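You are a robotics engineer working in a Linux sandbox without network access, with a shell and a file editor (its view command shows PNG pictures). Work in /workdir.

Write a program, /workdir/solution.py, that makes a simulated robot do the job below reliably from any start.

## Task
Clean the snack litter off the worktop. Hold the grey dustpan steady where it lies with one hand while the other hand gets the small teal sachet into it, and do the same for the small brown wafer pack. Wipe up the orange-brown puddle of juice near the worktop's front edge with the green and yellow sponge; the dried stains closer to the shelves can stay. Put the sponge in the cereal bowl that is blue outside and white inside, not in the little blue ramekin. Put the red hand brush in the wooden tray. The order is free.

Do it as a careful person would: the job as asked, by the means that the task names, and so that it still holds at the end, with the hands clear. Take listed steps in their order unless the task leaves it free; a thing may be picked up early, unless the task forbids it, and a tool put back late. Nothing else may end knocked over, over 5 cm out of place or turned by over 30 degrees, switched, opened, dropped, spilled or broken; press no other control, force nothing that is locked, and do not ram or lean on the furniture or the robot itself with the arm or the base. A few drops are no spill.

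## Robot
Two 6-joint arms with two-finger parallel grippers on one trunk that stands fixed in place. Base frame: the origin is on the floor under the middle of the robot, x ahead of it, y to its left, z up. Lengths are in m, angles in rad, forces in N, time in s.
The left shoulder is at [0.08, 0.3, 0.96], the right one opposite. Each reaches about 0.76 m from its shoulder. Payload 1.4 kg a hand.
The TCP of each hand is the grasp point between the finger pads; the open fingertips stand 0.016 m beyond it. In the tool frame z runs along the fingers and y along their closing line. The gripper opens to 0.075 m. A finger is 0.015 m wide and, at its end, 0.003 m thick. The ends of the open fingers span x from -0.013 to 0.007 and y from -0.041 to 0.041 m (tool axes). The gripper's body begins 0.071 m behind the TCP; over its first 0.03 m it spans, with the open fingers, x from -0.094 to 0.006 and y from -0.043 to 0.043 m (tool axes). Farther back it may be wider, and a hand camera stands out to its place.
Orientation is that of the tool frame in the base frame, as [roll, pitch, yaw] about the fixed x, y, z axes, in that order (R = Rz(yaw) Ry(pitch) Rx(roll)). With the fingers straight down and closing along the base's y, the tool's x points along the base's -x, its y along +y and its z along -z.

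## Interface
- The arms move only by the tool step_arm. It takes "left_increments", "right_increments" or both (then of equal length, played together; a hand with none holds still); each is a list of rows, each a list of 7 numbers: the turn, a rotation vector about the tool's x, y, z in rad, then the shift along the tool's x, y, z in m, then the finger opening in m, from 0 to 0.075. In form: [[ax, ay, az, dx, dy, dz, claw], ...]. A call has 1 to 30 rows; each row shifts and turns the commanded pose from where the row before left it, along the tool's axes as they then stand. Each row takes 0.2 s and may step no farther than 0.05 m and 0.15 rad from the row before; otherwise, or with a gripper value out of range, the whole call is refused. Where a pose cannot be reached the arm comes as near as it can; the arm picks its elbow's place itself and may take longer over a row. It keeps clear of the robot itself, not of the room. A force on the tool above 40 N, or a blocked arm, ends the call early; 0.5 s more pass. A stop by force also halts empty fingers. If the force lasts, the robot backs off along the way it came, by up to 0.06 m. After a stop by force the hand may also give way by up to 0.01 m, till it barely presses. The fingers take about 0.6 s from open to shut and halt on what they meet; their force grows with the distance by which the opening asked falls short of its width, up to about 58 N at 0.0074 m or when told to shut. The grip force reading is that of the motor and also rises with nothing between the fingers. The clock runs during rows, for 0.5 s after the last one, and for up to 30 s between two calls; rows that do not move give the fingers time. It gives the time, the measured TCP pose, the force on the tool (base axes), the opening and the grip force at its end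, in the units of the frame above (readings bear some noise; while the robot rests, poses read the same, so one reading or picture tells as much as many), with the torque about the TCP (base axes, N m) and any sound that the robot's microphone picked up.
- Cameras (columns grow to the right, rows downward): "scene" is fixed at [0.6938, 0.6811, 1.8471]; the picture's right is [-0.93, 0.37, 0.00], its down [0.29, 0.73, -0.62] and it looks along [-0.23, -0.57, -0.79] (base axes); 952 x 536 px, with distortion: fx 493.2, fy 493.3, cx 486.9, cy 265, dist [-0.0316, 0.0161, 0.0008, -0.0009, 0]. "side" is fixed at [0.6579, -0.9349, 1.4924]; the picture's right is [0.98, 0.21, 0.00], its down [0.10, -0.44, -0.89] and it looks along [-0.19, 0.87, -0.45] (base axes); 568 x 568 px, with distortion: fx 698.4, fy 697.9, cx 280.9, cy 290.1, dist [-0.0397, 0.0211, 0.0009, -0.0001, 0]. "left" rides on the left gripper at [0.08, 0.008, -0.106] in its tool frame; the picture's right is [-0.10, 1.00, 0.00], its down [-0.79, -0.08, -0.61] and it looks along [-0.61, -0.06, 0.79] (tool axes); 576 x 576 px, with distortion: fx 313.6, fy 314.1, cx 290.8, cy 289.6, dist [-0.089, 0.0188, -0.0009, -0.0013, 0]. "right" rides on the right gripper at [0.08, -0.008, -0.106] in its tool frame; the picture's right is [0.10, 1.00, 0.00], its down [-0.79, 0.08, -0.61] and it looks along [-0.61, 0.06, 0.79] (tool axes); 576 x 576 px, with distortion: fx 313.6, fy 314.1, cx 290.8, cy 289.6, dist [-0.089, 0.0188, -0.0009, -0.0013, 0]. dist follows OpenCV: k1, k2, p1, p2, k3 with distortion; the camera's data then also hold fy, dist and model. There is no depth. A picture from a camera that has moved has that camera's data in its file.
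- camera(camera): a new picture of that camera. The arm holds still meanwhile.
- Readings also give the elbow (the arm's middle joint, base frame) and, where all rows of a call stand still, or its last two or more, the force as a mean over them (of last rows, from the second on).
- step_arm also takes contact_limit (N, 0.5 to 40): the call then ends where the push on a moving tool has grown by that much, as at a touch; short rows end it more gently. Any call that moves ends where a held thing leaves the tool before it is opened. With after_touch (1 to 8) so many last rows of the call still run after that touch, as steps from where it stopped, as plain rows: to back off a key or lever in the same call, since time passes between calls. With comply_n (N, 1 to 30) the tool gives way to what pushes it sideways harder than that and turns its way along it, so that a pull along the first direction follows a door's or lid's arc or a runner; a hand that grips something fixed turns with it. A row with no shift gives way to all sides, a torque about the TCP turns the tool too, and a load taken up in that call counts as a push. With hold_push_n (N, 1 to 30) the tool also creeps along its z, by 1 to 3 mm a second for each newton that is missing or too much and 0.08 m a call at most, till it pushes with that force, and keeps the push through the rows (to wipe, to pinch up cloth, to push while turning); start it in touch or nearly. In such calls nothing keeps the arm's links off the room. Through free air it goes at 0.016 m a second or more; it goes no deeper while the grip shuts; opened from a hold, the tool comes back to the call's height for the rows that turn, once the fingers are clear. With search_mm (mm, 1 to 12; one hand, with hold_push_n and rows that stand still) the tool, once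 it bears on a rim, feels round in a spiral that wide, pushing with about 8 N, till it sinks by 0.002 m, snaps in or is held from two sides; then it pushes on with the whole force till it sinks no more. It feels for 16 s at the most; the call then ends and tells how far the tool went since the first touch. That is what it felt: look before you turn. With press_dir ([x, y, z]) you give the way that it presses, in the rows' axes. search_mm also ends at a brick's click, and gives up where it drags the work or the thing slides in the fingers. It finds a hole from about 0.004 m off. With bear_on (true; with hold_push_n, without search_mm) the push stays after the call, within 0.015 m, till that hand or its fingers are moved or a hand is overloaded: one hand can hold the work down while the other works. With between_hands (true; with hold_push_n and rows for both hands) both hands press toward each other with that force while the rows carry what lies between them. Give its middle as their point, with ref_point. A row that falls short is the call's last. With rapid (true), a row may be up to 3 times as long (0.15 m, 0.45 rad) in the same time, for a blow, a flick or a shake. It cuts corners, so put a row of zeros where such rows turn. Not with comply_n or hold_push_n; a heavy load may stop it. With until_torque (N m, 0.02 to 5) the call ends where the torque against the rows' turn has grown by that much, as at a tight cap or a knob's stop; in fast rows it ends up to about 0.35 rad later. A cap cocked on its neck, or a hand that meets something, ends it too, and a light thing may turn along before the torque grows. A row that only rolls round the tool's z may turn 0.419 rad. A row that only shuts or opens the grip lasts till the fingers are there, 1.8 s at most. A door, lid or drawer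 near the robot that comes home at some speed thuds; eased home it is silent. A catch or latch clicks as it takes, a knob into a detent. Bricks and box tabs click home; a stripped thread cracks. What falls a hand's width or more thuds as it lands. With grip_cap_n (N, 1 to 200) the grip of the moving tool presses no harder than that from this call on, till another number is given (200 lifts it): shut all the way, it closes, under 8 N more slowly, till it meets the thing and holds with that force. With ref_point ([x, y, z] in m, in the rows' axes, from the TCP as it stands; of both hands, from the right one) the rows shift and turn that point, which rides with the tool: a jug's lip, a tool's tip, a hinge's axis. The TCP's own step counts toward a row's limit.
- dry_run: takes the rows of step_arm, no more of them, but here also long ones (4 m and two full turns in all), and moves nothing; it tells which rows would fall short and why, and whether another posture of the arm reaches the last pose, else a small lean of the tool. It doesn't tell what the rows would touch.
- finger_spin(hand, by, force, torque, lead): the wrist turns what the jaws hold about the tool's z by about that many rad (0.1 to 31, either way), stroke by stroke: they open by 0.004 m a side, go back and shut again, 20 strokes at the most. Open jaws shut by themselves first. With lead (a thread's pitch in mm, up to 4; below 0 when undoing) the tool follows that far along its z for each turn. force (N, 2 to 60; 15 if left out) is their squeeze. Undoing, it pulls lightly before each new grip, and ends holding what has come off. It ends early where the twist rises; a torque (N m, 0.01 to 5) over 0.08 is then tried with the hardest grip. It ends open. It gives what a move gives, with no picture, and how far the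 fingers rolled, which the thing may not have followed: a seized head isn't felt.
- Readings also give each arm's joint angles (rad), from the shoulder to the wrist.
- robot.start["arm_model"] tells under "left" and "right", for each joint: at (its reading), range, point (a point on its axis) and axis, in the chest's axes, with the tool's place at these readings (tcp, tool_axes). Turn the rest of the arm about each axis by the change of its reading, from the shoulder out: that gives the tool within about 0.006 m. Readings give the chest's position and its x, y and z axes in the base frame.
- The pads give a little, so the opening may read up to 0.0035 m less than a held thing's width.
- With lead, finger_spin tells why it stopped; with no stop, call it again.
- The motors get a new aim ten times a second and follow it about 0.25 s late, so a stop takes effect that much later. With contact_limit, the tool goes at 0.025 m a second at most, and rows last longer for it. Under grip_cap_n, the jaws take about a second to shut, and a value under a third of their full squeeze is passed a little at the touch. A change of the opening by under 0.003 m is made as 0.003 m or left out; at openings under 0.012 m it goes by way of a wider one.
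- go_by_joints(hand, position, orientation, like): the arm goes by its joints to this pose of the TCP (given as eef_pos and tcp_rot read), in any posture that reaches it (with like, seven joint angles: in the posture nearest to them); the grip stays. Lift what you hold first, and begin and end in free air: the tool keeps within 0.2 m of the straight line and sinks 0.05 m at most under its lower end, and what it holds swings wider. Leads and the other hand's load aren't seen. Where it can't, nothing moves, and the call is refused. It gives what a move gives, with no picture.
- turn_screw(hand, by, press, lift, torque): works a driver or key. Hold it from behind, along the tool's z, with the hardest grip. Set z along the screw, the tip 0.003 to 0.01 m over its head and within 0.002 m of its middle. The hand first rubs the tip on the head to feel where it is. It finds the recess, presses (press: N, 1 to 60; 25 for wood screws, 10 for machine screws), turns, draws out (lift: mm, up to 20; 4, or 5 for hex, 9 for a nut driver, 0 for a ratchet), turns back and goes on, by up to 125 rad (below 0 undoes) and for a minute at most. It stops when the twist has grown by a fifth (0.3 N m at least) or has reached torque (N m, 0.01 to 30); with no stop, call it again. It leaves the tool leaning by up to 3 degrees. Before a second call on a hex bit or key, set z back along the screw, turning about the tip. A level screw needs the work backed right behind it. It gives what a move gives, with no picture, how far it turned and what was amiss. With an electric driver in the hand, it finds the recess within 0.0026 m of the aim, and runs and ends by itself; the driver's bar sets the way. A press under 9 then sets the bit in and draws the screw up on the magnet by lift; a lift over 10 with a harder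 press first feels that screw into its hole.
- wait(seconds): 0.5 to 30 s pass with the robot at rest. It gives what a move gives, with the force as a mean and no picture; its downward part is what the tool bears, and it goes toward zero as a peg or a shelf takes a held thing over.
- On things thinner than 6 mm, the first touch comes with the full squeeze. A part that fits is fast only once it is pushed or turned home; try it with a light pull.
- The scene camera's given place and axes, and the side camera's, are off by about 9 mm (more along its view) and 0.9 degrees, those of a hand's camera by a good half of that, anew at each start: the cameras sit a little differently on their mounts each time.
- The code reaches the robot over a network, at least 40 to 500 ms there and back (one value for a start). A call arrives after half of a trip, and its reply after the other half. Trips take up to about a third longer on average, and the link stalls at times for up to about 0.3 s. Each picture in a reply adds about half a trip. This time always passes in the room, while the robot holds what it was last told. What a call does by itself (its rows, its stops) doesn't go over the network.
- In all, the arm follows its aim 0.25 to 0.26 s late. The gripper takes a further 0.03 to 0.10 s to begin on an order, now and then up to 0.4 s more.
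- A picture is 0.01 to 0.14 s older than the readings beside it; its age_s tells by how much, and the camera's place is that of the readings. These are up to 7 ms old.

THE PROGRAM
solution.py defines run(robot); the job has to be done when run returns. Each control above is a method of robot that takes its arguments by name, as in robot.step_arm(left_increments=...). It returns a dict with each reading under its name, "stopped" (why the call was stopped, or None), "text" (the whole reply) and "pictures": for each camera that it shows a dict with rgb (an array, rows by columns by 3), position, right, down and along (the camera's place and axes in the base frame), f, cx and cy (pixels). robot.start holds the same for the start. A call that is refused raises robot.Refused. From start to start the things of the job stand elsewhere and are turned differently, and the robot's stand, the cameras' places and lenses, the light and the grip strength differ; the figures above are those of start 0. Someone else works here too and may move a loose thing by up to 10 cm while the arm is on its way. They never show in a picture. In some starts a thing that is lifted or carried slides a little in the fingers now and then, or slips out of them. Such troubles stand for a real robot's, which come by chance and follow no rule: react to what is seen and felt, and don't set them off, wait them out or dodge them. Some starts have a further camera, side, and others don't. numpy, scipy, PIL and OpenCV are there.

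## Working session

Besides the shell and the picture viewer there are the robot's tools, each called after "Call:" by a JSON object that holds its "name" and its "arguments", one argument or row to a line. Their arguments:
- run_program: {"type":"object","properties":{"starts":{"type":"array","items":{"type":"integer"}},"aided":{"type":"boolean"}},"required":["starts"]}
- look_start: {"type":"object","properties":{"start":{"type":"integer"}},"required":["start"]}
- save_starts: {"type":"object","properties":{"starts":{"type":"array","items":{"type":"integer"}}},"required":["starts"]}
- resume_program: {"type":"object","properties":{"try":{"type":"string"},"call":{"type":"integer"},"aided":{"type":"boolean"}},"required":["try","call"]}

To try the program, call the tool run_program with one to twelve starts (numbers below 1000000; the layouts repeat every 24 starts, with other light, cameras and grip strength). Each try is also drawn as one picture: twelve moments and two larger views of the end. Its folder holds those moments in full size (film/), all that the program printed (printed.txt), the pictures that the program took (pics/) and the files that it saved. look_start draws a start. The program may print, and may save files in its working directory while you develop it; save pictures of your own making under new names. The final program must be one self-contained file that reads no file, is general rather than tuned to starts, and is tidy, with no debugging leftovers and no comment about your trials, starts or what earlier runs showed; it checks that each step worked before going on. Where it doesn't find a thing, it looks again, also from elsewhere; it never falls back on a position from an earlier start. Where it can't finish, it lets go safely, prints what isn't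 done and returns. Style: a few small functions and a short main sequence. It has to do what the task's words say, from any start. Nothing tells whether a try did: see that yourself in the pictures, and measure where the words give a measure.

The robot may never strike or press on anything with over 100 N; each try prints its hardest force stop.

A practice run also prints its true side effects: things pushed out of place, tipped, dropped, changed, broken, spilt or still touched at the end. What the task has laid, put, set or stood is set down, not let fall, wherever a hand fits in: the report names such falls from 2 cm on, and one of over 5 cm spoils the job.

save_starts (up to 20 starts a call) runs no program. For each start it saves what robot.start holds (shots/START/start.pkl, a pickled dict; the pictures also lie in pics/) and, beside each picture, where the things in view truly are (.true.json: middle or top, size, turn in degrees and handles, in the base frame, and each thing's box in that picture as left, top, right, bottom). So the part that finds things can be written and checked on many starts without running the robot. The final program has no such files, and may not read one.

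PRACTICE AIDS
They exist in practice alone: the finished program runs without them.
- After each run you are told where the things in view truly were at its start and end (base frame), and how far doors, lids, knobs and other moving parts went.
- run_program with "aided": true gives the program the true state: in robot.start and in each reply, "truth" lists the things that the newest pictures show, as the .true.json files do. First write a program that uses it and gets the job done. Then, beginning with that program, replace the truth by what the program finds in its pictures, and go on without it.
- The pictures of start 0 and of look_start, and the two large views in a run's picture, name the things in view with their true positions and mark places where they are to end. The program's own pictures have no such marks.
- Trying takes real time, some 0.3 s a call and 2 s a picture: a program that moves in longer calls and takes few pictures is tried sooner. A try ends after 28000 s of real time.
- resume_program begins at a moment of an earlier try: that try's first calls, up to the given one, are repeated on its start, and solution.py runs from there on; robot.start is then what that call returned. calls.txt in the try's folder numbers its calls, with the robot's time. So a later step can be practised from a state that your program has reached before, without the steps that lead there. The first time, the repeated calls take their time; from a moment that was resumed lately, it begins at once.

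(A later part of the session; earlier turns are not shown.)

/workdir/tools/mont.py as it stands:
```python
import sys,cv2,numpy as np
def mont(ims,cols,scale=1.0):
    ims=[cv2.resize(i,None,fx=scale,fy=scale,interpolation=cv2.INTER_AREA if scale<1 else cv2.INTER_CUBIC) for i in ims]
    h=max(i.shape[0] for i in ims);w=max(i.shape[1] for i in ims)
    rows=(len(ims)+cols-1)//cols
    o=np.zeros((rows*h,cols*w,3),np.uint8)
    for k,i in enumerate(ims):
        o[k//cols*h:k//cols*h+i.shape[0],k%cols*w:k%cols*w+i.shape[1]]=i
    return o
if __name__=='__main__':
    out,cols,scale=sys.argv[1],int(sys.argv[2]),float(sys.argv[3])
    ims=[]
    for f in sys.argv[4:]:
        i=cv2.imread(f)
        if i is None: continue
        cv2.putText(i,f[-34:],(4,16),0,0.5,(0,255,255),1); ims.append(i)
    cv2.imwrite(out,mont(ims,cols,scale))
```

Call:
{"name": "run_program", "arguments": {
  "starts": [120,121,122,123,124,125,126,127,128,129,130,131]
}}

```text
start 120: the program ran to its end; ended at 362 s after 178 calls; force stops 0; side effects: none; picture: runs/030_start120/film.png
truly, at the start (base frame, m): dustpan middle [0.542, 0.05, 0.912], turned 0.0 degrees; mint sachet middle [0.44, 0.212, 0.913], turned -101.0 degrees; wafer pack middle [0.757, 0.257, 0.927], turned -99.0 degrees; sponge middle [0.457, 0.441, 0.896]; cereal bowl middle [0.648, 0.385, 0.914], turned -84.0 degrees; hand brush middle [0.507, -0.133, 0.919], turned 176.0 degrees; wooden tray middle [0.585, -0.33, 0.911], turned 0.0 degrees; flour scoop middle [0.48, -0.6, 0.901], turned -70.0 degrees
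truly, at the end (base frame, m): dustpan middle [0.544, 0.049, 0.912], turned 0.0 degrees; mint sachet middle [0.564, 0.092, 0.917]; wafer pack middle [0.558, 0.003, 0.929]; sponge middle [0.648, 0.385, 0.921]; cereal bowl middle [0.648, 0.385, 0.914], turned -84.0 degrees; hand brush middle [0.587, -0.33, 0.928], turned 176.0 degrees; wooden tray middle [0.585, -0.33, 0.911], turned 0.0 degrees; flour scoop middle [0.48, -0.6, 0.901], turned -70.0 degrees; kitchen scale tare button middle [0.664, 0.535, 0.899], slid to -0.0 (shut 0.0, open 0.002)
truly, parts that move: kitchen scale tare button slides from 0 (shut) to 2 (open) mm: -0 at the start, -0 to -0 on the way, -0 at the end; dial turns from 0 (shut) to 355 (open) degrees: 0 at the start, 0 to 0 on the way, 0 at the end; middle pantry counter cupboard door turns from 0 (shut) to 94 (open) degrees: 0 at the start, 0 to 0 on the way, 0 at the end

start 121: the program ran to its end; ended at 372 s after 178 calls; force stops 0; side effects: none; picture: runs/030_start121/film.png
truly, at the start (base frame, m): dustpan middle [0.542, 0.05, 0.912], turned 0.0 degrees; mint sachet middle [0.544, 0.303, 0.913], turned -40.0 degrees; wafer pack middle [0.762, 0.218, 0.927], turned 119.0 degrees; sponge middle [0.404, 0.453, 0.896]; cereal bowl middle [0.693, 0.386, 0.914], turned -171.0 degrees; hand brush middle [0.479, -0.125, 0.919], turned 0.0 degrees; wooden tray middle [0.585, -0.33, 0.911], turned 0.0 degrees; flour scoop middle [0.48, -0.6, 0.901], turned -70.0 degrees
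truly, at the end (base frame, m): dustpan middle [0.543, 0.048, 0.912], turned 0.0 degrees; mint sachet middle [0.563, 0.093, 0.916]; wafer pack middle [0.6, 0.129, 0.93]; sponge middle [0.693, 0.387, 0.92], turned 1.0 degrees; cereal bowl middle [0.693, 0.386, 0.914], turned -171.0 degrees; hand brush middle [0.548, -0.336, 0.928], turned 0.0 degrees; wooden tray middle [0.585, -0.33, 0.911], turned 0.0 degrees; flour scoop middle [0.48, -0.6, 0.901], turned -70.0 degrees; kitchen scale tare button middle [0.664, 0.535, 0.899], slid to -0.0 (shut 0.0, open 0.002); jar lid middle [0.7, -0.58, 0.972], turned -90.0 degrees
truly, parts that move: kitchen scale tare button slides from 0 (shut) to 2 (open) mm: -0 at the start, -0 to -0 on the way, -0 at the end; dial turns from 0 (shut) to 355 (open) degrees: 0 at the start, 0 to 0 on the way, 0 at the end; left pantry counter cupboard door turns from 0 (shut) to 94 (open) degrees: 0 at the start, 0 to 0 on the way, 0 at the end; middle pantry counter cupboard door turns from 0 (shut) to 94 (open) degrees: 0 at the start, 0 to 0 on the way, 0 at the end

start 122: the program ran to its end; ended at 403 s after 178 calls; force stops 0; side effects: none; picture: runs/030_start122/film.png
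truly, at the start (base frame, m): dustpan middle [0.492, 0.0, 0.912], turned 0.0 degrees; mint sachet middle [0.482, 0.225, 0.913], turned -77.0 degrees; wafer pack middle [0.488, 0.173, 0.927], turned 21.0 degrees; sponge middle [0.368, 0.484, 0.896]; cereal bowl middle [0.614, 0.32, 0.914], turned -84.0 degrees; hand brush middle [0.596, -0.176, 0.919], turned -175.0 degrees; wooden tray middle [0.535, -0.38, 0.911], turned 0.0 degrees; flour scoop middle [0.43, -0.65, 0.901], turned -70.0 degrees; kitchen scale tare button middle [0.614, 0.485, 0.899], slid to -0.0 (shut 0.0, open 0.002)
truly, at the end (base frame, m): dustpan middle [0.492, -0.001, 0.912], turned 0.0 degrees; mint sachet middle [0.511, 0.004, 0.916]; wafer pack middle [0.489, -0.053, 0.929]; sponge middle [0.613, 0.32, 0.92], turned -171.0 degrees; cereal bowl middle [0.614, 0.32, 0.914], turned -84.0 degrees; hand brush middle [0.545, -0.386, 0.928], turned -175.0 degrees; wooden tray middle [0.535, -0.38, 0.911], turned 0.0 degrees; flour scoop middle [0.43, -0.65, 0.901], turned -70.0 degrees; kitchen scale tare button middle [0.614, 0.485, 0.899], slid to -0.0 (shut 0.0, open 0.002); ramekin middle [0.47, 0.71, 0.903], turned -90.0 degrees; jar lid middle [0.65, -0.63, 0.972], turned -90.0 degrees; popping corn jar middle [0.65, -0.63, 0.927], turned -90.0 degrees
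truly, parts that move: kitchen scale tare button slides from 0 (shut) to 2 (open) mm: -0 at the start, -0 to -0 on the way, -0 at the end; dial turns from 0 (shut) to 355 (open) degrees: 0 at the start, 0 to 0 on the way, 0 at the end

start 123: the program ran to its end; ended at 370 s after 181 calls; force stops 0; side effects: none; picture: runs/030_start123/film.png
truly, at the start (base frame, m): dustpan middle [0.504, -0.09, 0.912], turned -3.0 degrees; mint sachet middle [0.592, 0.133, 0.913], turned -158.0 degrees; wafer pack middle [0.669, 0.138, 0.927], turned 52.0 degrees; sponge middle [0.427, 0.41, 0.896]; cereal bowl middle [0.55, 0.24, 0.914], turned -90.0 degrees; hand brush middle [0.604, -0.278, 0.919], turned -173.0 degrees; wooden tray middle [0.535, -0.48, 0.911], turned 0.0 degrees; kitchen scale tare button middle [0.614, 0.385, 0.899], slid to -0.0 (shut 0.0, open 0.002); flour scoop middle [0.43, -0.75, 0.901], turned -70.0 degrees; ramekin middle [0.47, 0.61, 0.903], turned -90.0 degrees; kitchen scale middle [0.7, 0.44, 0.889], turned -90.0 degrees
truly, at the end (base frame, m): dustpan middle [0.505, -0.089, 0.912], turned -3.0 degrees; mint sachet middle [0.518, -0.064, 0.915]; wafer pack middle [0.496, -0.129, 0.929]; sponge middle [0.55, 0.243, 0.92], turned -3.0 degrees; cereal bowl middle [0.549, 0.242, 0.914], turned -87.0 degrees; hand brush middle [0.543, -0.486, 0.928], turned -176.0 degrees; wooden tray middle [0.535, -0.48, 0.911], turned 0.0 degrees; ramekin middle [0.47, 0.61, 0.903], turned -90.0 degrees; kitchen scale tare button middle [0.614, 0.385, 0.899], slid to -0.0 (shut 0.0, open 0.002); flour scoop middle [0.43, -0.75, 0.901], turned -70.0 degrees; ramekin middle [0.6, 0.62, 0.903], turned -90.0 degrees
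truly, parts that move: kitchen scale tare button slides from 0 (shut) to 2 (open) mm: -0 at the start, -0 to -0 on the way, -0 at the end; dial turns from 0 (shut) to 355 (open) degrees: 0 at the start, 0 to 0 on the way, 0 at the end; nut mill crank turns from 0 (shut) to 360 (open) degrees: 0 at the start, 0 to 0 on the way, 0 at the end; left pantry counter cupboard door turns from 0 (shut) to 94 (open) degrees: 0 at the start, 0 to 0 on the way, 0 at the end; middle pantry counter cupboard door turns from 0 (shut) to 94 (open) degrees: 0 at the start, 0 to 0 on the way, 0 at the end

start 124: the program ran to its end; ended at 434 s after 200 calls; force stops 0; side effects: none; picture: runs/030_start124/film.png
truly, at the start (base frame, m): dustpan middle [0.652, -0.005, 0.912], turned 3.0 degrees; mint sachet middle [0.56, 0.222, 0.913], turned 117.0 degrees; wafer pack middle [0.655, 0.198, 0.927], turned -137.0 degrees; sponge middle [0.536, 0.37, 0.896]; cereal bowl middle [0.687, 0.346, 0.914], turned 8.0 degrees; hand brush middle [0.479, -0.175, 0.919], turned 0.0 degrees; wooden tray middle [0.585, -0.38, 0.911], turned 0.0 degrees; flour scoop middle [0.48, -0.65, 0.901], turned -70.0 degrees; kitchen scale tare button middle [0.664, 0.485, 0.899], slid to -0.0 (shut 0.0, open 0.002)
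truly, at the end (base frame, m): dustpan middle [0.654, -0.008, 0.912], turned 3.0 degrees; mint sachet middle [0.678, 0.028, 0.916]; wafer pack middle [0.664, -0.017, 0.929]; sponge middle [0.694, 0.345, 0.922], turned 172.0 degrees; cereal bowl middle [0.687, 0.346, 0.914], turned 8.0 degrees; hand brush middle [0.546, -0.384, 0.928], turned -1.0 degrees; wooden tray middle [0.585, -0.38, 0.911], turned 0.0 degrees; flour scoop middle [0.48, -0.65, 0.901], turned -70.0 degrees; ramekin middle [0.52, 0.71, 0.903], turned -90.0 degrees; kitchen scale tare button middle [0.664, 0.485, 0.899], slid to -0.0 (shut 0.0, open 0.002)
truly, parts that move: kitchen scale tare button slides from 0 (shut) to 2 (open) mm: -0 at the start, -0 to -0 on the way, -0 at the end; dial turns from 0 (shut) to 355 (open) degrees: 0 at the start, 0 to 0 on the way, 0 at the end
Starting over: there is no room to look closely

start 125: the program ran to its end; ended at 374 s after 178 calls; force stops 0; side effects: none; picture: runs/030_start125/film.png
truly, at the start (base frame, m): dustpan middle [0.542, 0.0, 0.912], turned 0.0 degrees; mint sachet middle [0.575, 0.171, 0.913], turned -168.0 degrees; wafer pack middle [0.519, 0.226, 0.927], turned -174.0 degrees; sponge middle [0.479, 0.512, 0.896]; cereal bowl middle [0.683, 0.333, 0.914], turned -141.0 degrees; hand brush middle [0.479, -0.175, 0.919], turned 0.0 degrees; wooden tray middle [0.585, -0.38, 0.911], turned 0.0 degrees; flour scoop middle [0.48, -0.65, 0.901], turned -70.0 degrees; kitchen scale tare button middle [0.664, 0.485, 0.899], slid to -0.0 (shut 0.0, open 0.002)
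truly, at the end (base frame, m): dustpan middle [0.543, -0.001, 0.912], turned 0.0 degrees; mint sachet middle [0.558, 0.036, 0.916]; wafer pack middle [0.542, -0.053, 0.929]; sponge middle [0.683, 0.334, 0.921], turned 0.0 degrees; cereal bowl middle [0.683, 0.333, 0.914], turned -141.0 degrees; hand brush middle [0.547, -0.381, 0.928], turned 0.0 degrees; wooden tray middle [0.585, -0.38, 0.911], turned 0.0 degrees; flour scoop middle [0.48, -0.65, 0.901], turned -70.0 degrees; kitchen scale tare button middle [0.664, 0.485, 0.899], slid to -0.0 (shut 0.0, open 0.002); ramekin middle [0.52, 0.71, 0.903], turned -90.0 degrees
truly, parts that move: kitchen scale tare button slides from 0 (shut) to 2 (open) mm: -0 at the start, -0 to -0 on the way, -0 at the end; dial turns from 0 (shut) to 355 (open) degrees: 0 at the start, 0 to 0 on the way, 0 at the end; nut mill crank turns from 0 (shut) to 360 (open) degrees: 0 at the start, 0 to 0 on the way, 0 at the end

start 126: the program ran to its end; ended at 371 s after 178 calls; force stops 0; side effects: none; picture: runs/030_start126/film.png
truly, at the start (base frame, m): dustpan middle [0.542, 0.05, 0.912], turned 0.0 degrees; mint sachet middle [0.504, 0.239, 0.913], turned -66.0 degrees; wafer pack middle [0.586, 0.228, 0.927], turned 138.0 degrees; sponge middle [0.418, 0.432, 0.896]; cereal bowl middle [0.712, 0.342, 0.914], turned -178.0 degrees; hand brush middle [0.479, -0.125, 0.919], turned 0.0 degrees; wooden tray middle [0.585, -0.33, 0.911], turned 0.0 degrees; flour scoop middle [0.48, -0.6, 0.901], turned -70.0 degrees
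truly, at the end (base frame, m): dustpan middle [0.543, 0.046, 0.912], turned 1.0 degrees; mint sachet middle [0.559, 0.092, 0.917]; wafer pack middle [0.538, 0.001, 0.929]; sponge middle [0.715, 0.344, 0.921], turned 174.0 degrees; cereal bowl middle [0.712, 0.342, 0.914], turned -178.0 degrees; hand brush middle [0.549, -0.334, 0.928], turned 0.0 degrees; wooden tray middle [0.585, -0.33, 0.911], turned 0.0 degrees; flour scoop middle [0.48, -0.6, 0.901], turned -70.0 degrees
truly, parts that move: kitchen scale tare button slides from 0 (shut) to 2 (open) mm: -0 at the start, -0 to -0 on the way, -0 at the end; dial turns from 0 (shut) to 355 (open) degrees: 0 at the start, 0 to 0 on the way, 0 at the end; left pantry counter cupboard door turns from 0 (shut) to 94 (open) degrees: 0 at the start, 0 to 0 on the way, 0 at the end

start 127: the program ran to its end; ended at 358 s after 176 calls; force stops 0; side effects: none; picture: runs/030_start127/film.png
truly, at the start (base frame, m): dustpan middle [0.542, 0.0, 0.912], turned 0.0 degrees; mint sachet middle [0.387, 0.149, 0.913], turned -11.0 degrees; wafer pack middle [0.712, 0.173, 0.927], turned 158.0 degrees; sponge middle [0.504, 0.422, 0.896]; cereal bowl middle [0.687, 0.318, 0.914], turned 85.0 degrees; hand brush middle [0.479, -0.175, 0.919], turned 0.0 degrees; wooden tray middle [0.585, -0.38, 0.911], turned 0.0 degrees; flour scoop middle [0.48, -0.65, 0.901], turned -70.0 degrees
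truly, at the end (base frame, m): dustpan middle [0.543, -0.001, 0.912], turned 0.0 degrees; mint sachet middle [0.567, -0.049, 0.916]; wafer pack middle [0.564, 0.04, 0.93]; sponge middle [0.689, 0.319, 0.921], turned 9.0 degrees; cereal bowl middle [0.687, 0.318, 0.914], turned 85.0 degrees; hand brush middle [0.546, -0.384, 0.928], turned 0.0 degrees; wooden tray middle [0.585, -0.38, 0.911], turned 0.0 degrees; flour scoop middle [0.48, -0.65, 0.901], turned -70.0 degrees; kitchen scale tare button middle [0.664, 0.485, 0.899], slid to -0.0 (shut 0.0, open 0.002); ramekin middle [0.52, 0.71, 0.903], turned -90.0 degrees
truly, parts that move: kitchen scale tare button slides from 0 (shut) to 2 (open) mm: -0 at the start, -0 to -0 on the way, -0 at the end; dial turns from 0 (shut) to 355 (open) degrees: 0 at the start, 0 to 0 on the way, 0 at the end; middle pantry counter cupboard door turns from 0 (shut) to 94 (open) degrees: 0 at the start, 0 to 0 on the way, 0 at the end

start 128: the program ran to its end; ended at 361 s after 178 calls; force stops 0; side effects: none; picture: runs/030_start128/film.png
truly, at the start (base frame, m): dustpan middle [0.65, 0.014, 0.912], turned 179.0 degrees; mint sachet middle [0.544, 0.175, 0.913], turned -42.0 degrees; wafer pack middle [0.658, 0.226, 0.927], turned -36.0 degrees; sponge middle [0.483, 0.44, 0.896]; cereal bowl middle [0.65, 0.34, 0.914], turned -90.0 degrees; hand brush middle [0.529, -0.175, 0.919], turned 0.0 degrees; wooden tray middle [0.635, -0.38, 0.911], turned 0.0 degrees; flour scoop middle [0.53, -0.65, 0.901], turned -70.0 degrees; middle pantry counter cupboard door middle [0.447, 0.125, 0.495], turned to 0.0 degrees (shut 0.0, open 94.0); kitchen scale tare button middle [0.714, 0.485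, 0.899], slid to -0.0 (shut 0.0, open 0.002)
truly, at the end (base frame, m): dustpan middle [0.65, 0.011, 0.912], turned 179.0 degrees; mint sachet middle [0.648, 0.062, 0.916]; wafer pack middle [0.596, 0.014, 0.93]; sponge middle [0.652, 0.339, 0.921], turned -179.0 degrees; cereal bowl middle [0.65, 0.34, 0.914], turned -90.0 degrees; hand brush middle [0.6, -0.341, 0.928], turned 0.0 degrees; wooden tray middle [0.635, -0.38, 0.911], turned 0.0 degrees; flour scoop middle [0.53, -0.65, 0.901], turned -70.0 degrees
truly, parts that move: middle pantry counter cupboard door turns from 0 (shut) to 94 (open) degrees: 0 at the start, 0 to 0 on the way, 0 at the end; kitchen scale tare button slides from 0 (shut) to 2 (open) mm: -0 at the start, -0 to -0 on the way, -0 at the end; dial turns from 0 (shut) to 355 (open) degrees: 0 at the start, 0 to 0 on the way, 0 at the end

start 129: the program ran to its end; ended at 373 s after 176 calls; force stops 0; side effects: none; picture: runs/030_start129/film.png
truly, at the start (base frame, m): dustpan middle [0.542, 0.0, 0.912], turned 0.0 degrees; mint sachet middle [0.525, 0.214, 0.913], turned -9.0 degrees; wafer pack middle [0.577, 0.193, 0.927], turned 131.0 degrees; sponge middle [0.424, 0.427, 0.896]; cereal bowl middle [0.666, 0.332, 0.914], turned 46.0 degrees; hand brush middle [0.579, -0.178, 0.919], turned 178.0 degrees; wooden tray middle [0.585, -0.38, 0.911], turned 0.0 degrees; flour scoop middle [0.48, -0.65, 0.901], turned -70.0 degrees; kitchen scale tare button middle [0.664, 0.485, 0.899], slid to -0.0 (shut 0.0, open 0.002)
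truly, at the end (base frame, m): dustpan middle [0.543, -0.001, 0.912], turned 0.0 degrees; mint sachet middle [0.564, 0.041, 0.916]; wafer pack middle [0.545, -0.044, 0.93]; sponge middle [0.668, 0.333, 0.921], turned -170.0 degrees; cereal bowl middle [0.666, 0.332, 0.914], turned 46.0 degrees; hand brush middle [0.587, -0.382, 0.928], turned 177.0 degrees; wooden tray middle [0.585, -0.38, 0.911], turned 0.0 degrees; flour scoop middle [0.48, -0.65, 0.901], turned -70.0 degrees; kitchen scale tare button middle [0.664, 0.485, 0.899], slid to -0.0 (shut 0.0, open 0.002); ramekin middle [0.52, 0.71, 0.903], turned -90.0 degrees
truly, parts that move: kitchen scale tare button slides from 0 (shut) to 2 (open) mm: -0 at the start, -0 to -0 on the way, -0 at the end; dial turns from 0 (shut) to 355 (open) degrees: 0 at the start, 0 to 0 on the way, 0 at the end

start 130: the program ran to its end; ended at 424 s after 177 calls; force stops 0; side effects: none; picture: runs/030_start130/film.png
truly, at the start (base frame, m): dustpan middle [0.496, 0.042, 0.912], turned -1.0 degrees; mint sachet middle [0.586, 0.229, 0.913], turned 154.0 degrees; wafer pack middle [0.733, 0.157, 0.927], turned -9.0 degrees; sponge middle [0.421, 0.479, 0.896]; cereal bowl middle [0.6, 0.34, 0.914], turned -90.0 degrees; hand brush middle [0.479, -0.175, 0.919], turned 0.0 degrees; wooden tray middle [0.585, -0.38, 0.911], turned 0.0 degrees; flour scoop middle [0.48, -0.65, 0.901], turned -70.0 degrees; kitchen scale tare button middle [0.664, 0.485, 0.899], slid to -0.0 (shut 0.0, open 0.002)
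truly, at the end (base frame, m): dustpan middle [0.497, 0.04, 0.912], turned -1.0 degrees; mint sachet middle [0.514, -0.018, 0.915]; wafer pack middle [0.494, 0.085, 0.929]; sponge middle [0.598, 0.344, 0.92], turned -17.0 degrees; cereal bowl middle [0.598, 0.343, 0.914], turned -81.0 degrees; hand brush middle [0.542, -0.383, 0.928], turned 0.0 degrees; wooden tray middle [0.585, -0.38, 0.911], turned 0.0 degrees; flour scoop middle [0.48, -0.65, 0.901], turned -70.0 degrees; kitchen scale tare button middle [0.664, 0.485, 0.899], slid to -0.0 (shut 0.0, open 0.002); ramekin middle [0.52, 0.71, 0.903], turned -90.0 degrees
truly, parts that move: kitchen scale tare button slides from 0 (shut) to 2 (open) mm: -0 at the start, -0 to -0 on the way, -0 at the end; dial turns from 0 (shut) to 355 (open) degrees: 0 at the start, 0 to 0 on the way, 0 at the end; middle pantry counter cupboard door turns from 0 (shut) to 94 (open) degrees: 0 at the start, 0 to 0 on the way, 0 at the end; left pantry counter cupboard door turns from 0 (shut) to 94 (open) degrees: 0 at the start, 0 to 0 on the way, 0 at the end

start 131: the program ran to its end; ended at 419 s after 177 calls; force stops 0; side effects: none; picture: runs/030_start131/film.png
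truly, at the start (base frame, m): dustpan middle [0.542, 0.05, 0.912], turned 0.0 degrees; mint sachet middle [0.52, 0.203, 0.913], turned 134.0 degrees; wafer pack middle [0.75, 0.237, 0.927], turned -157.0 degrees; sponge middle [0.462, 0.556, 0.896]; cereal bowl middle [0.622, 0.377, 0.914], turned 114.0 degrees; hand brush middle [0.479, -0.125, 0.919], turned 0.0 degrees; wooden tray middle [0.585, -0.33, 0.911], turned 0.0 degrees; flour scoop middle [0.48, -0.6, 0.901], turned -70.0 degrees
truly, at the end (base frame, m): dustpan middle [0.543, 0.048, 0.912], turned 0.0 degrees; mint sachet middle [0.565, 0.091, 0.917]; wafer pack middle [0.544, 0.003, 0.93]; sponge middle [0.624, 0.379, 0.921], turned 162.0 degrees; cereal bowl middle [0.622, 0.377, 0.914], turned 114.0 degrees; hand brush middle [0.545, -0.332, 0.928], turned 0.0 degrees; wooden tray middle [0.585, -0.33, 0.911], turned 0.0 degrees; flour scoop middle [0.48, -0.6, 0.901], turned -70.0 degrees; kitchen scale tare button middle [0.664, 0.535, 0.899], slid to -0.0 (shut 0.0, open 0.002); jar lid middle [0.7, -0.58, 0.972], turned -90.0 degrees
truly, parts that move: kitchen scale tare button slides from 0 (shut) to 2 (open) mm: -0 at the start, -0 to -0 on the way, -0 at the end; dial turns from 0 (shut) to 355 (open) degrees: 0 at the start, 0 to 0 on the way, 0 at the end; middle pantry counter cupboard door turns from 0 (shut) to 94 (open) degrees: 0 at the start, 0 to 0 on the way, 0 at the end
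```

```bash
cd /workdir; cat /tmp/ju2.py; python3 /tmp/ju2.py runs/030_start12? runs/030_start13?
```

```text
import sys,glob,json;sys.path[:0]=['/workdir/tools']
import numpy as np,cv2
from mont import mont
ims=[]
for d in sys.argv[1:]:
    L=sorted(glob.glob(d+'/pics/*_left.png'))[1:]
    for f in (L[1],L[-5]):
        im=cv2.imread(f)[0:260,40:440].copy();cv2.putText(im,d.split('start')[1]+' '+f[-12:-9],(4,250),0,.8,(0,255,255),2);ims.append(im)
cv2.imwrite('view/a.png',mont(ims,6,.62))
```

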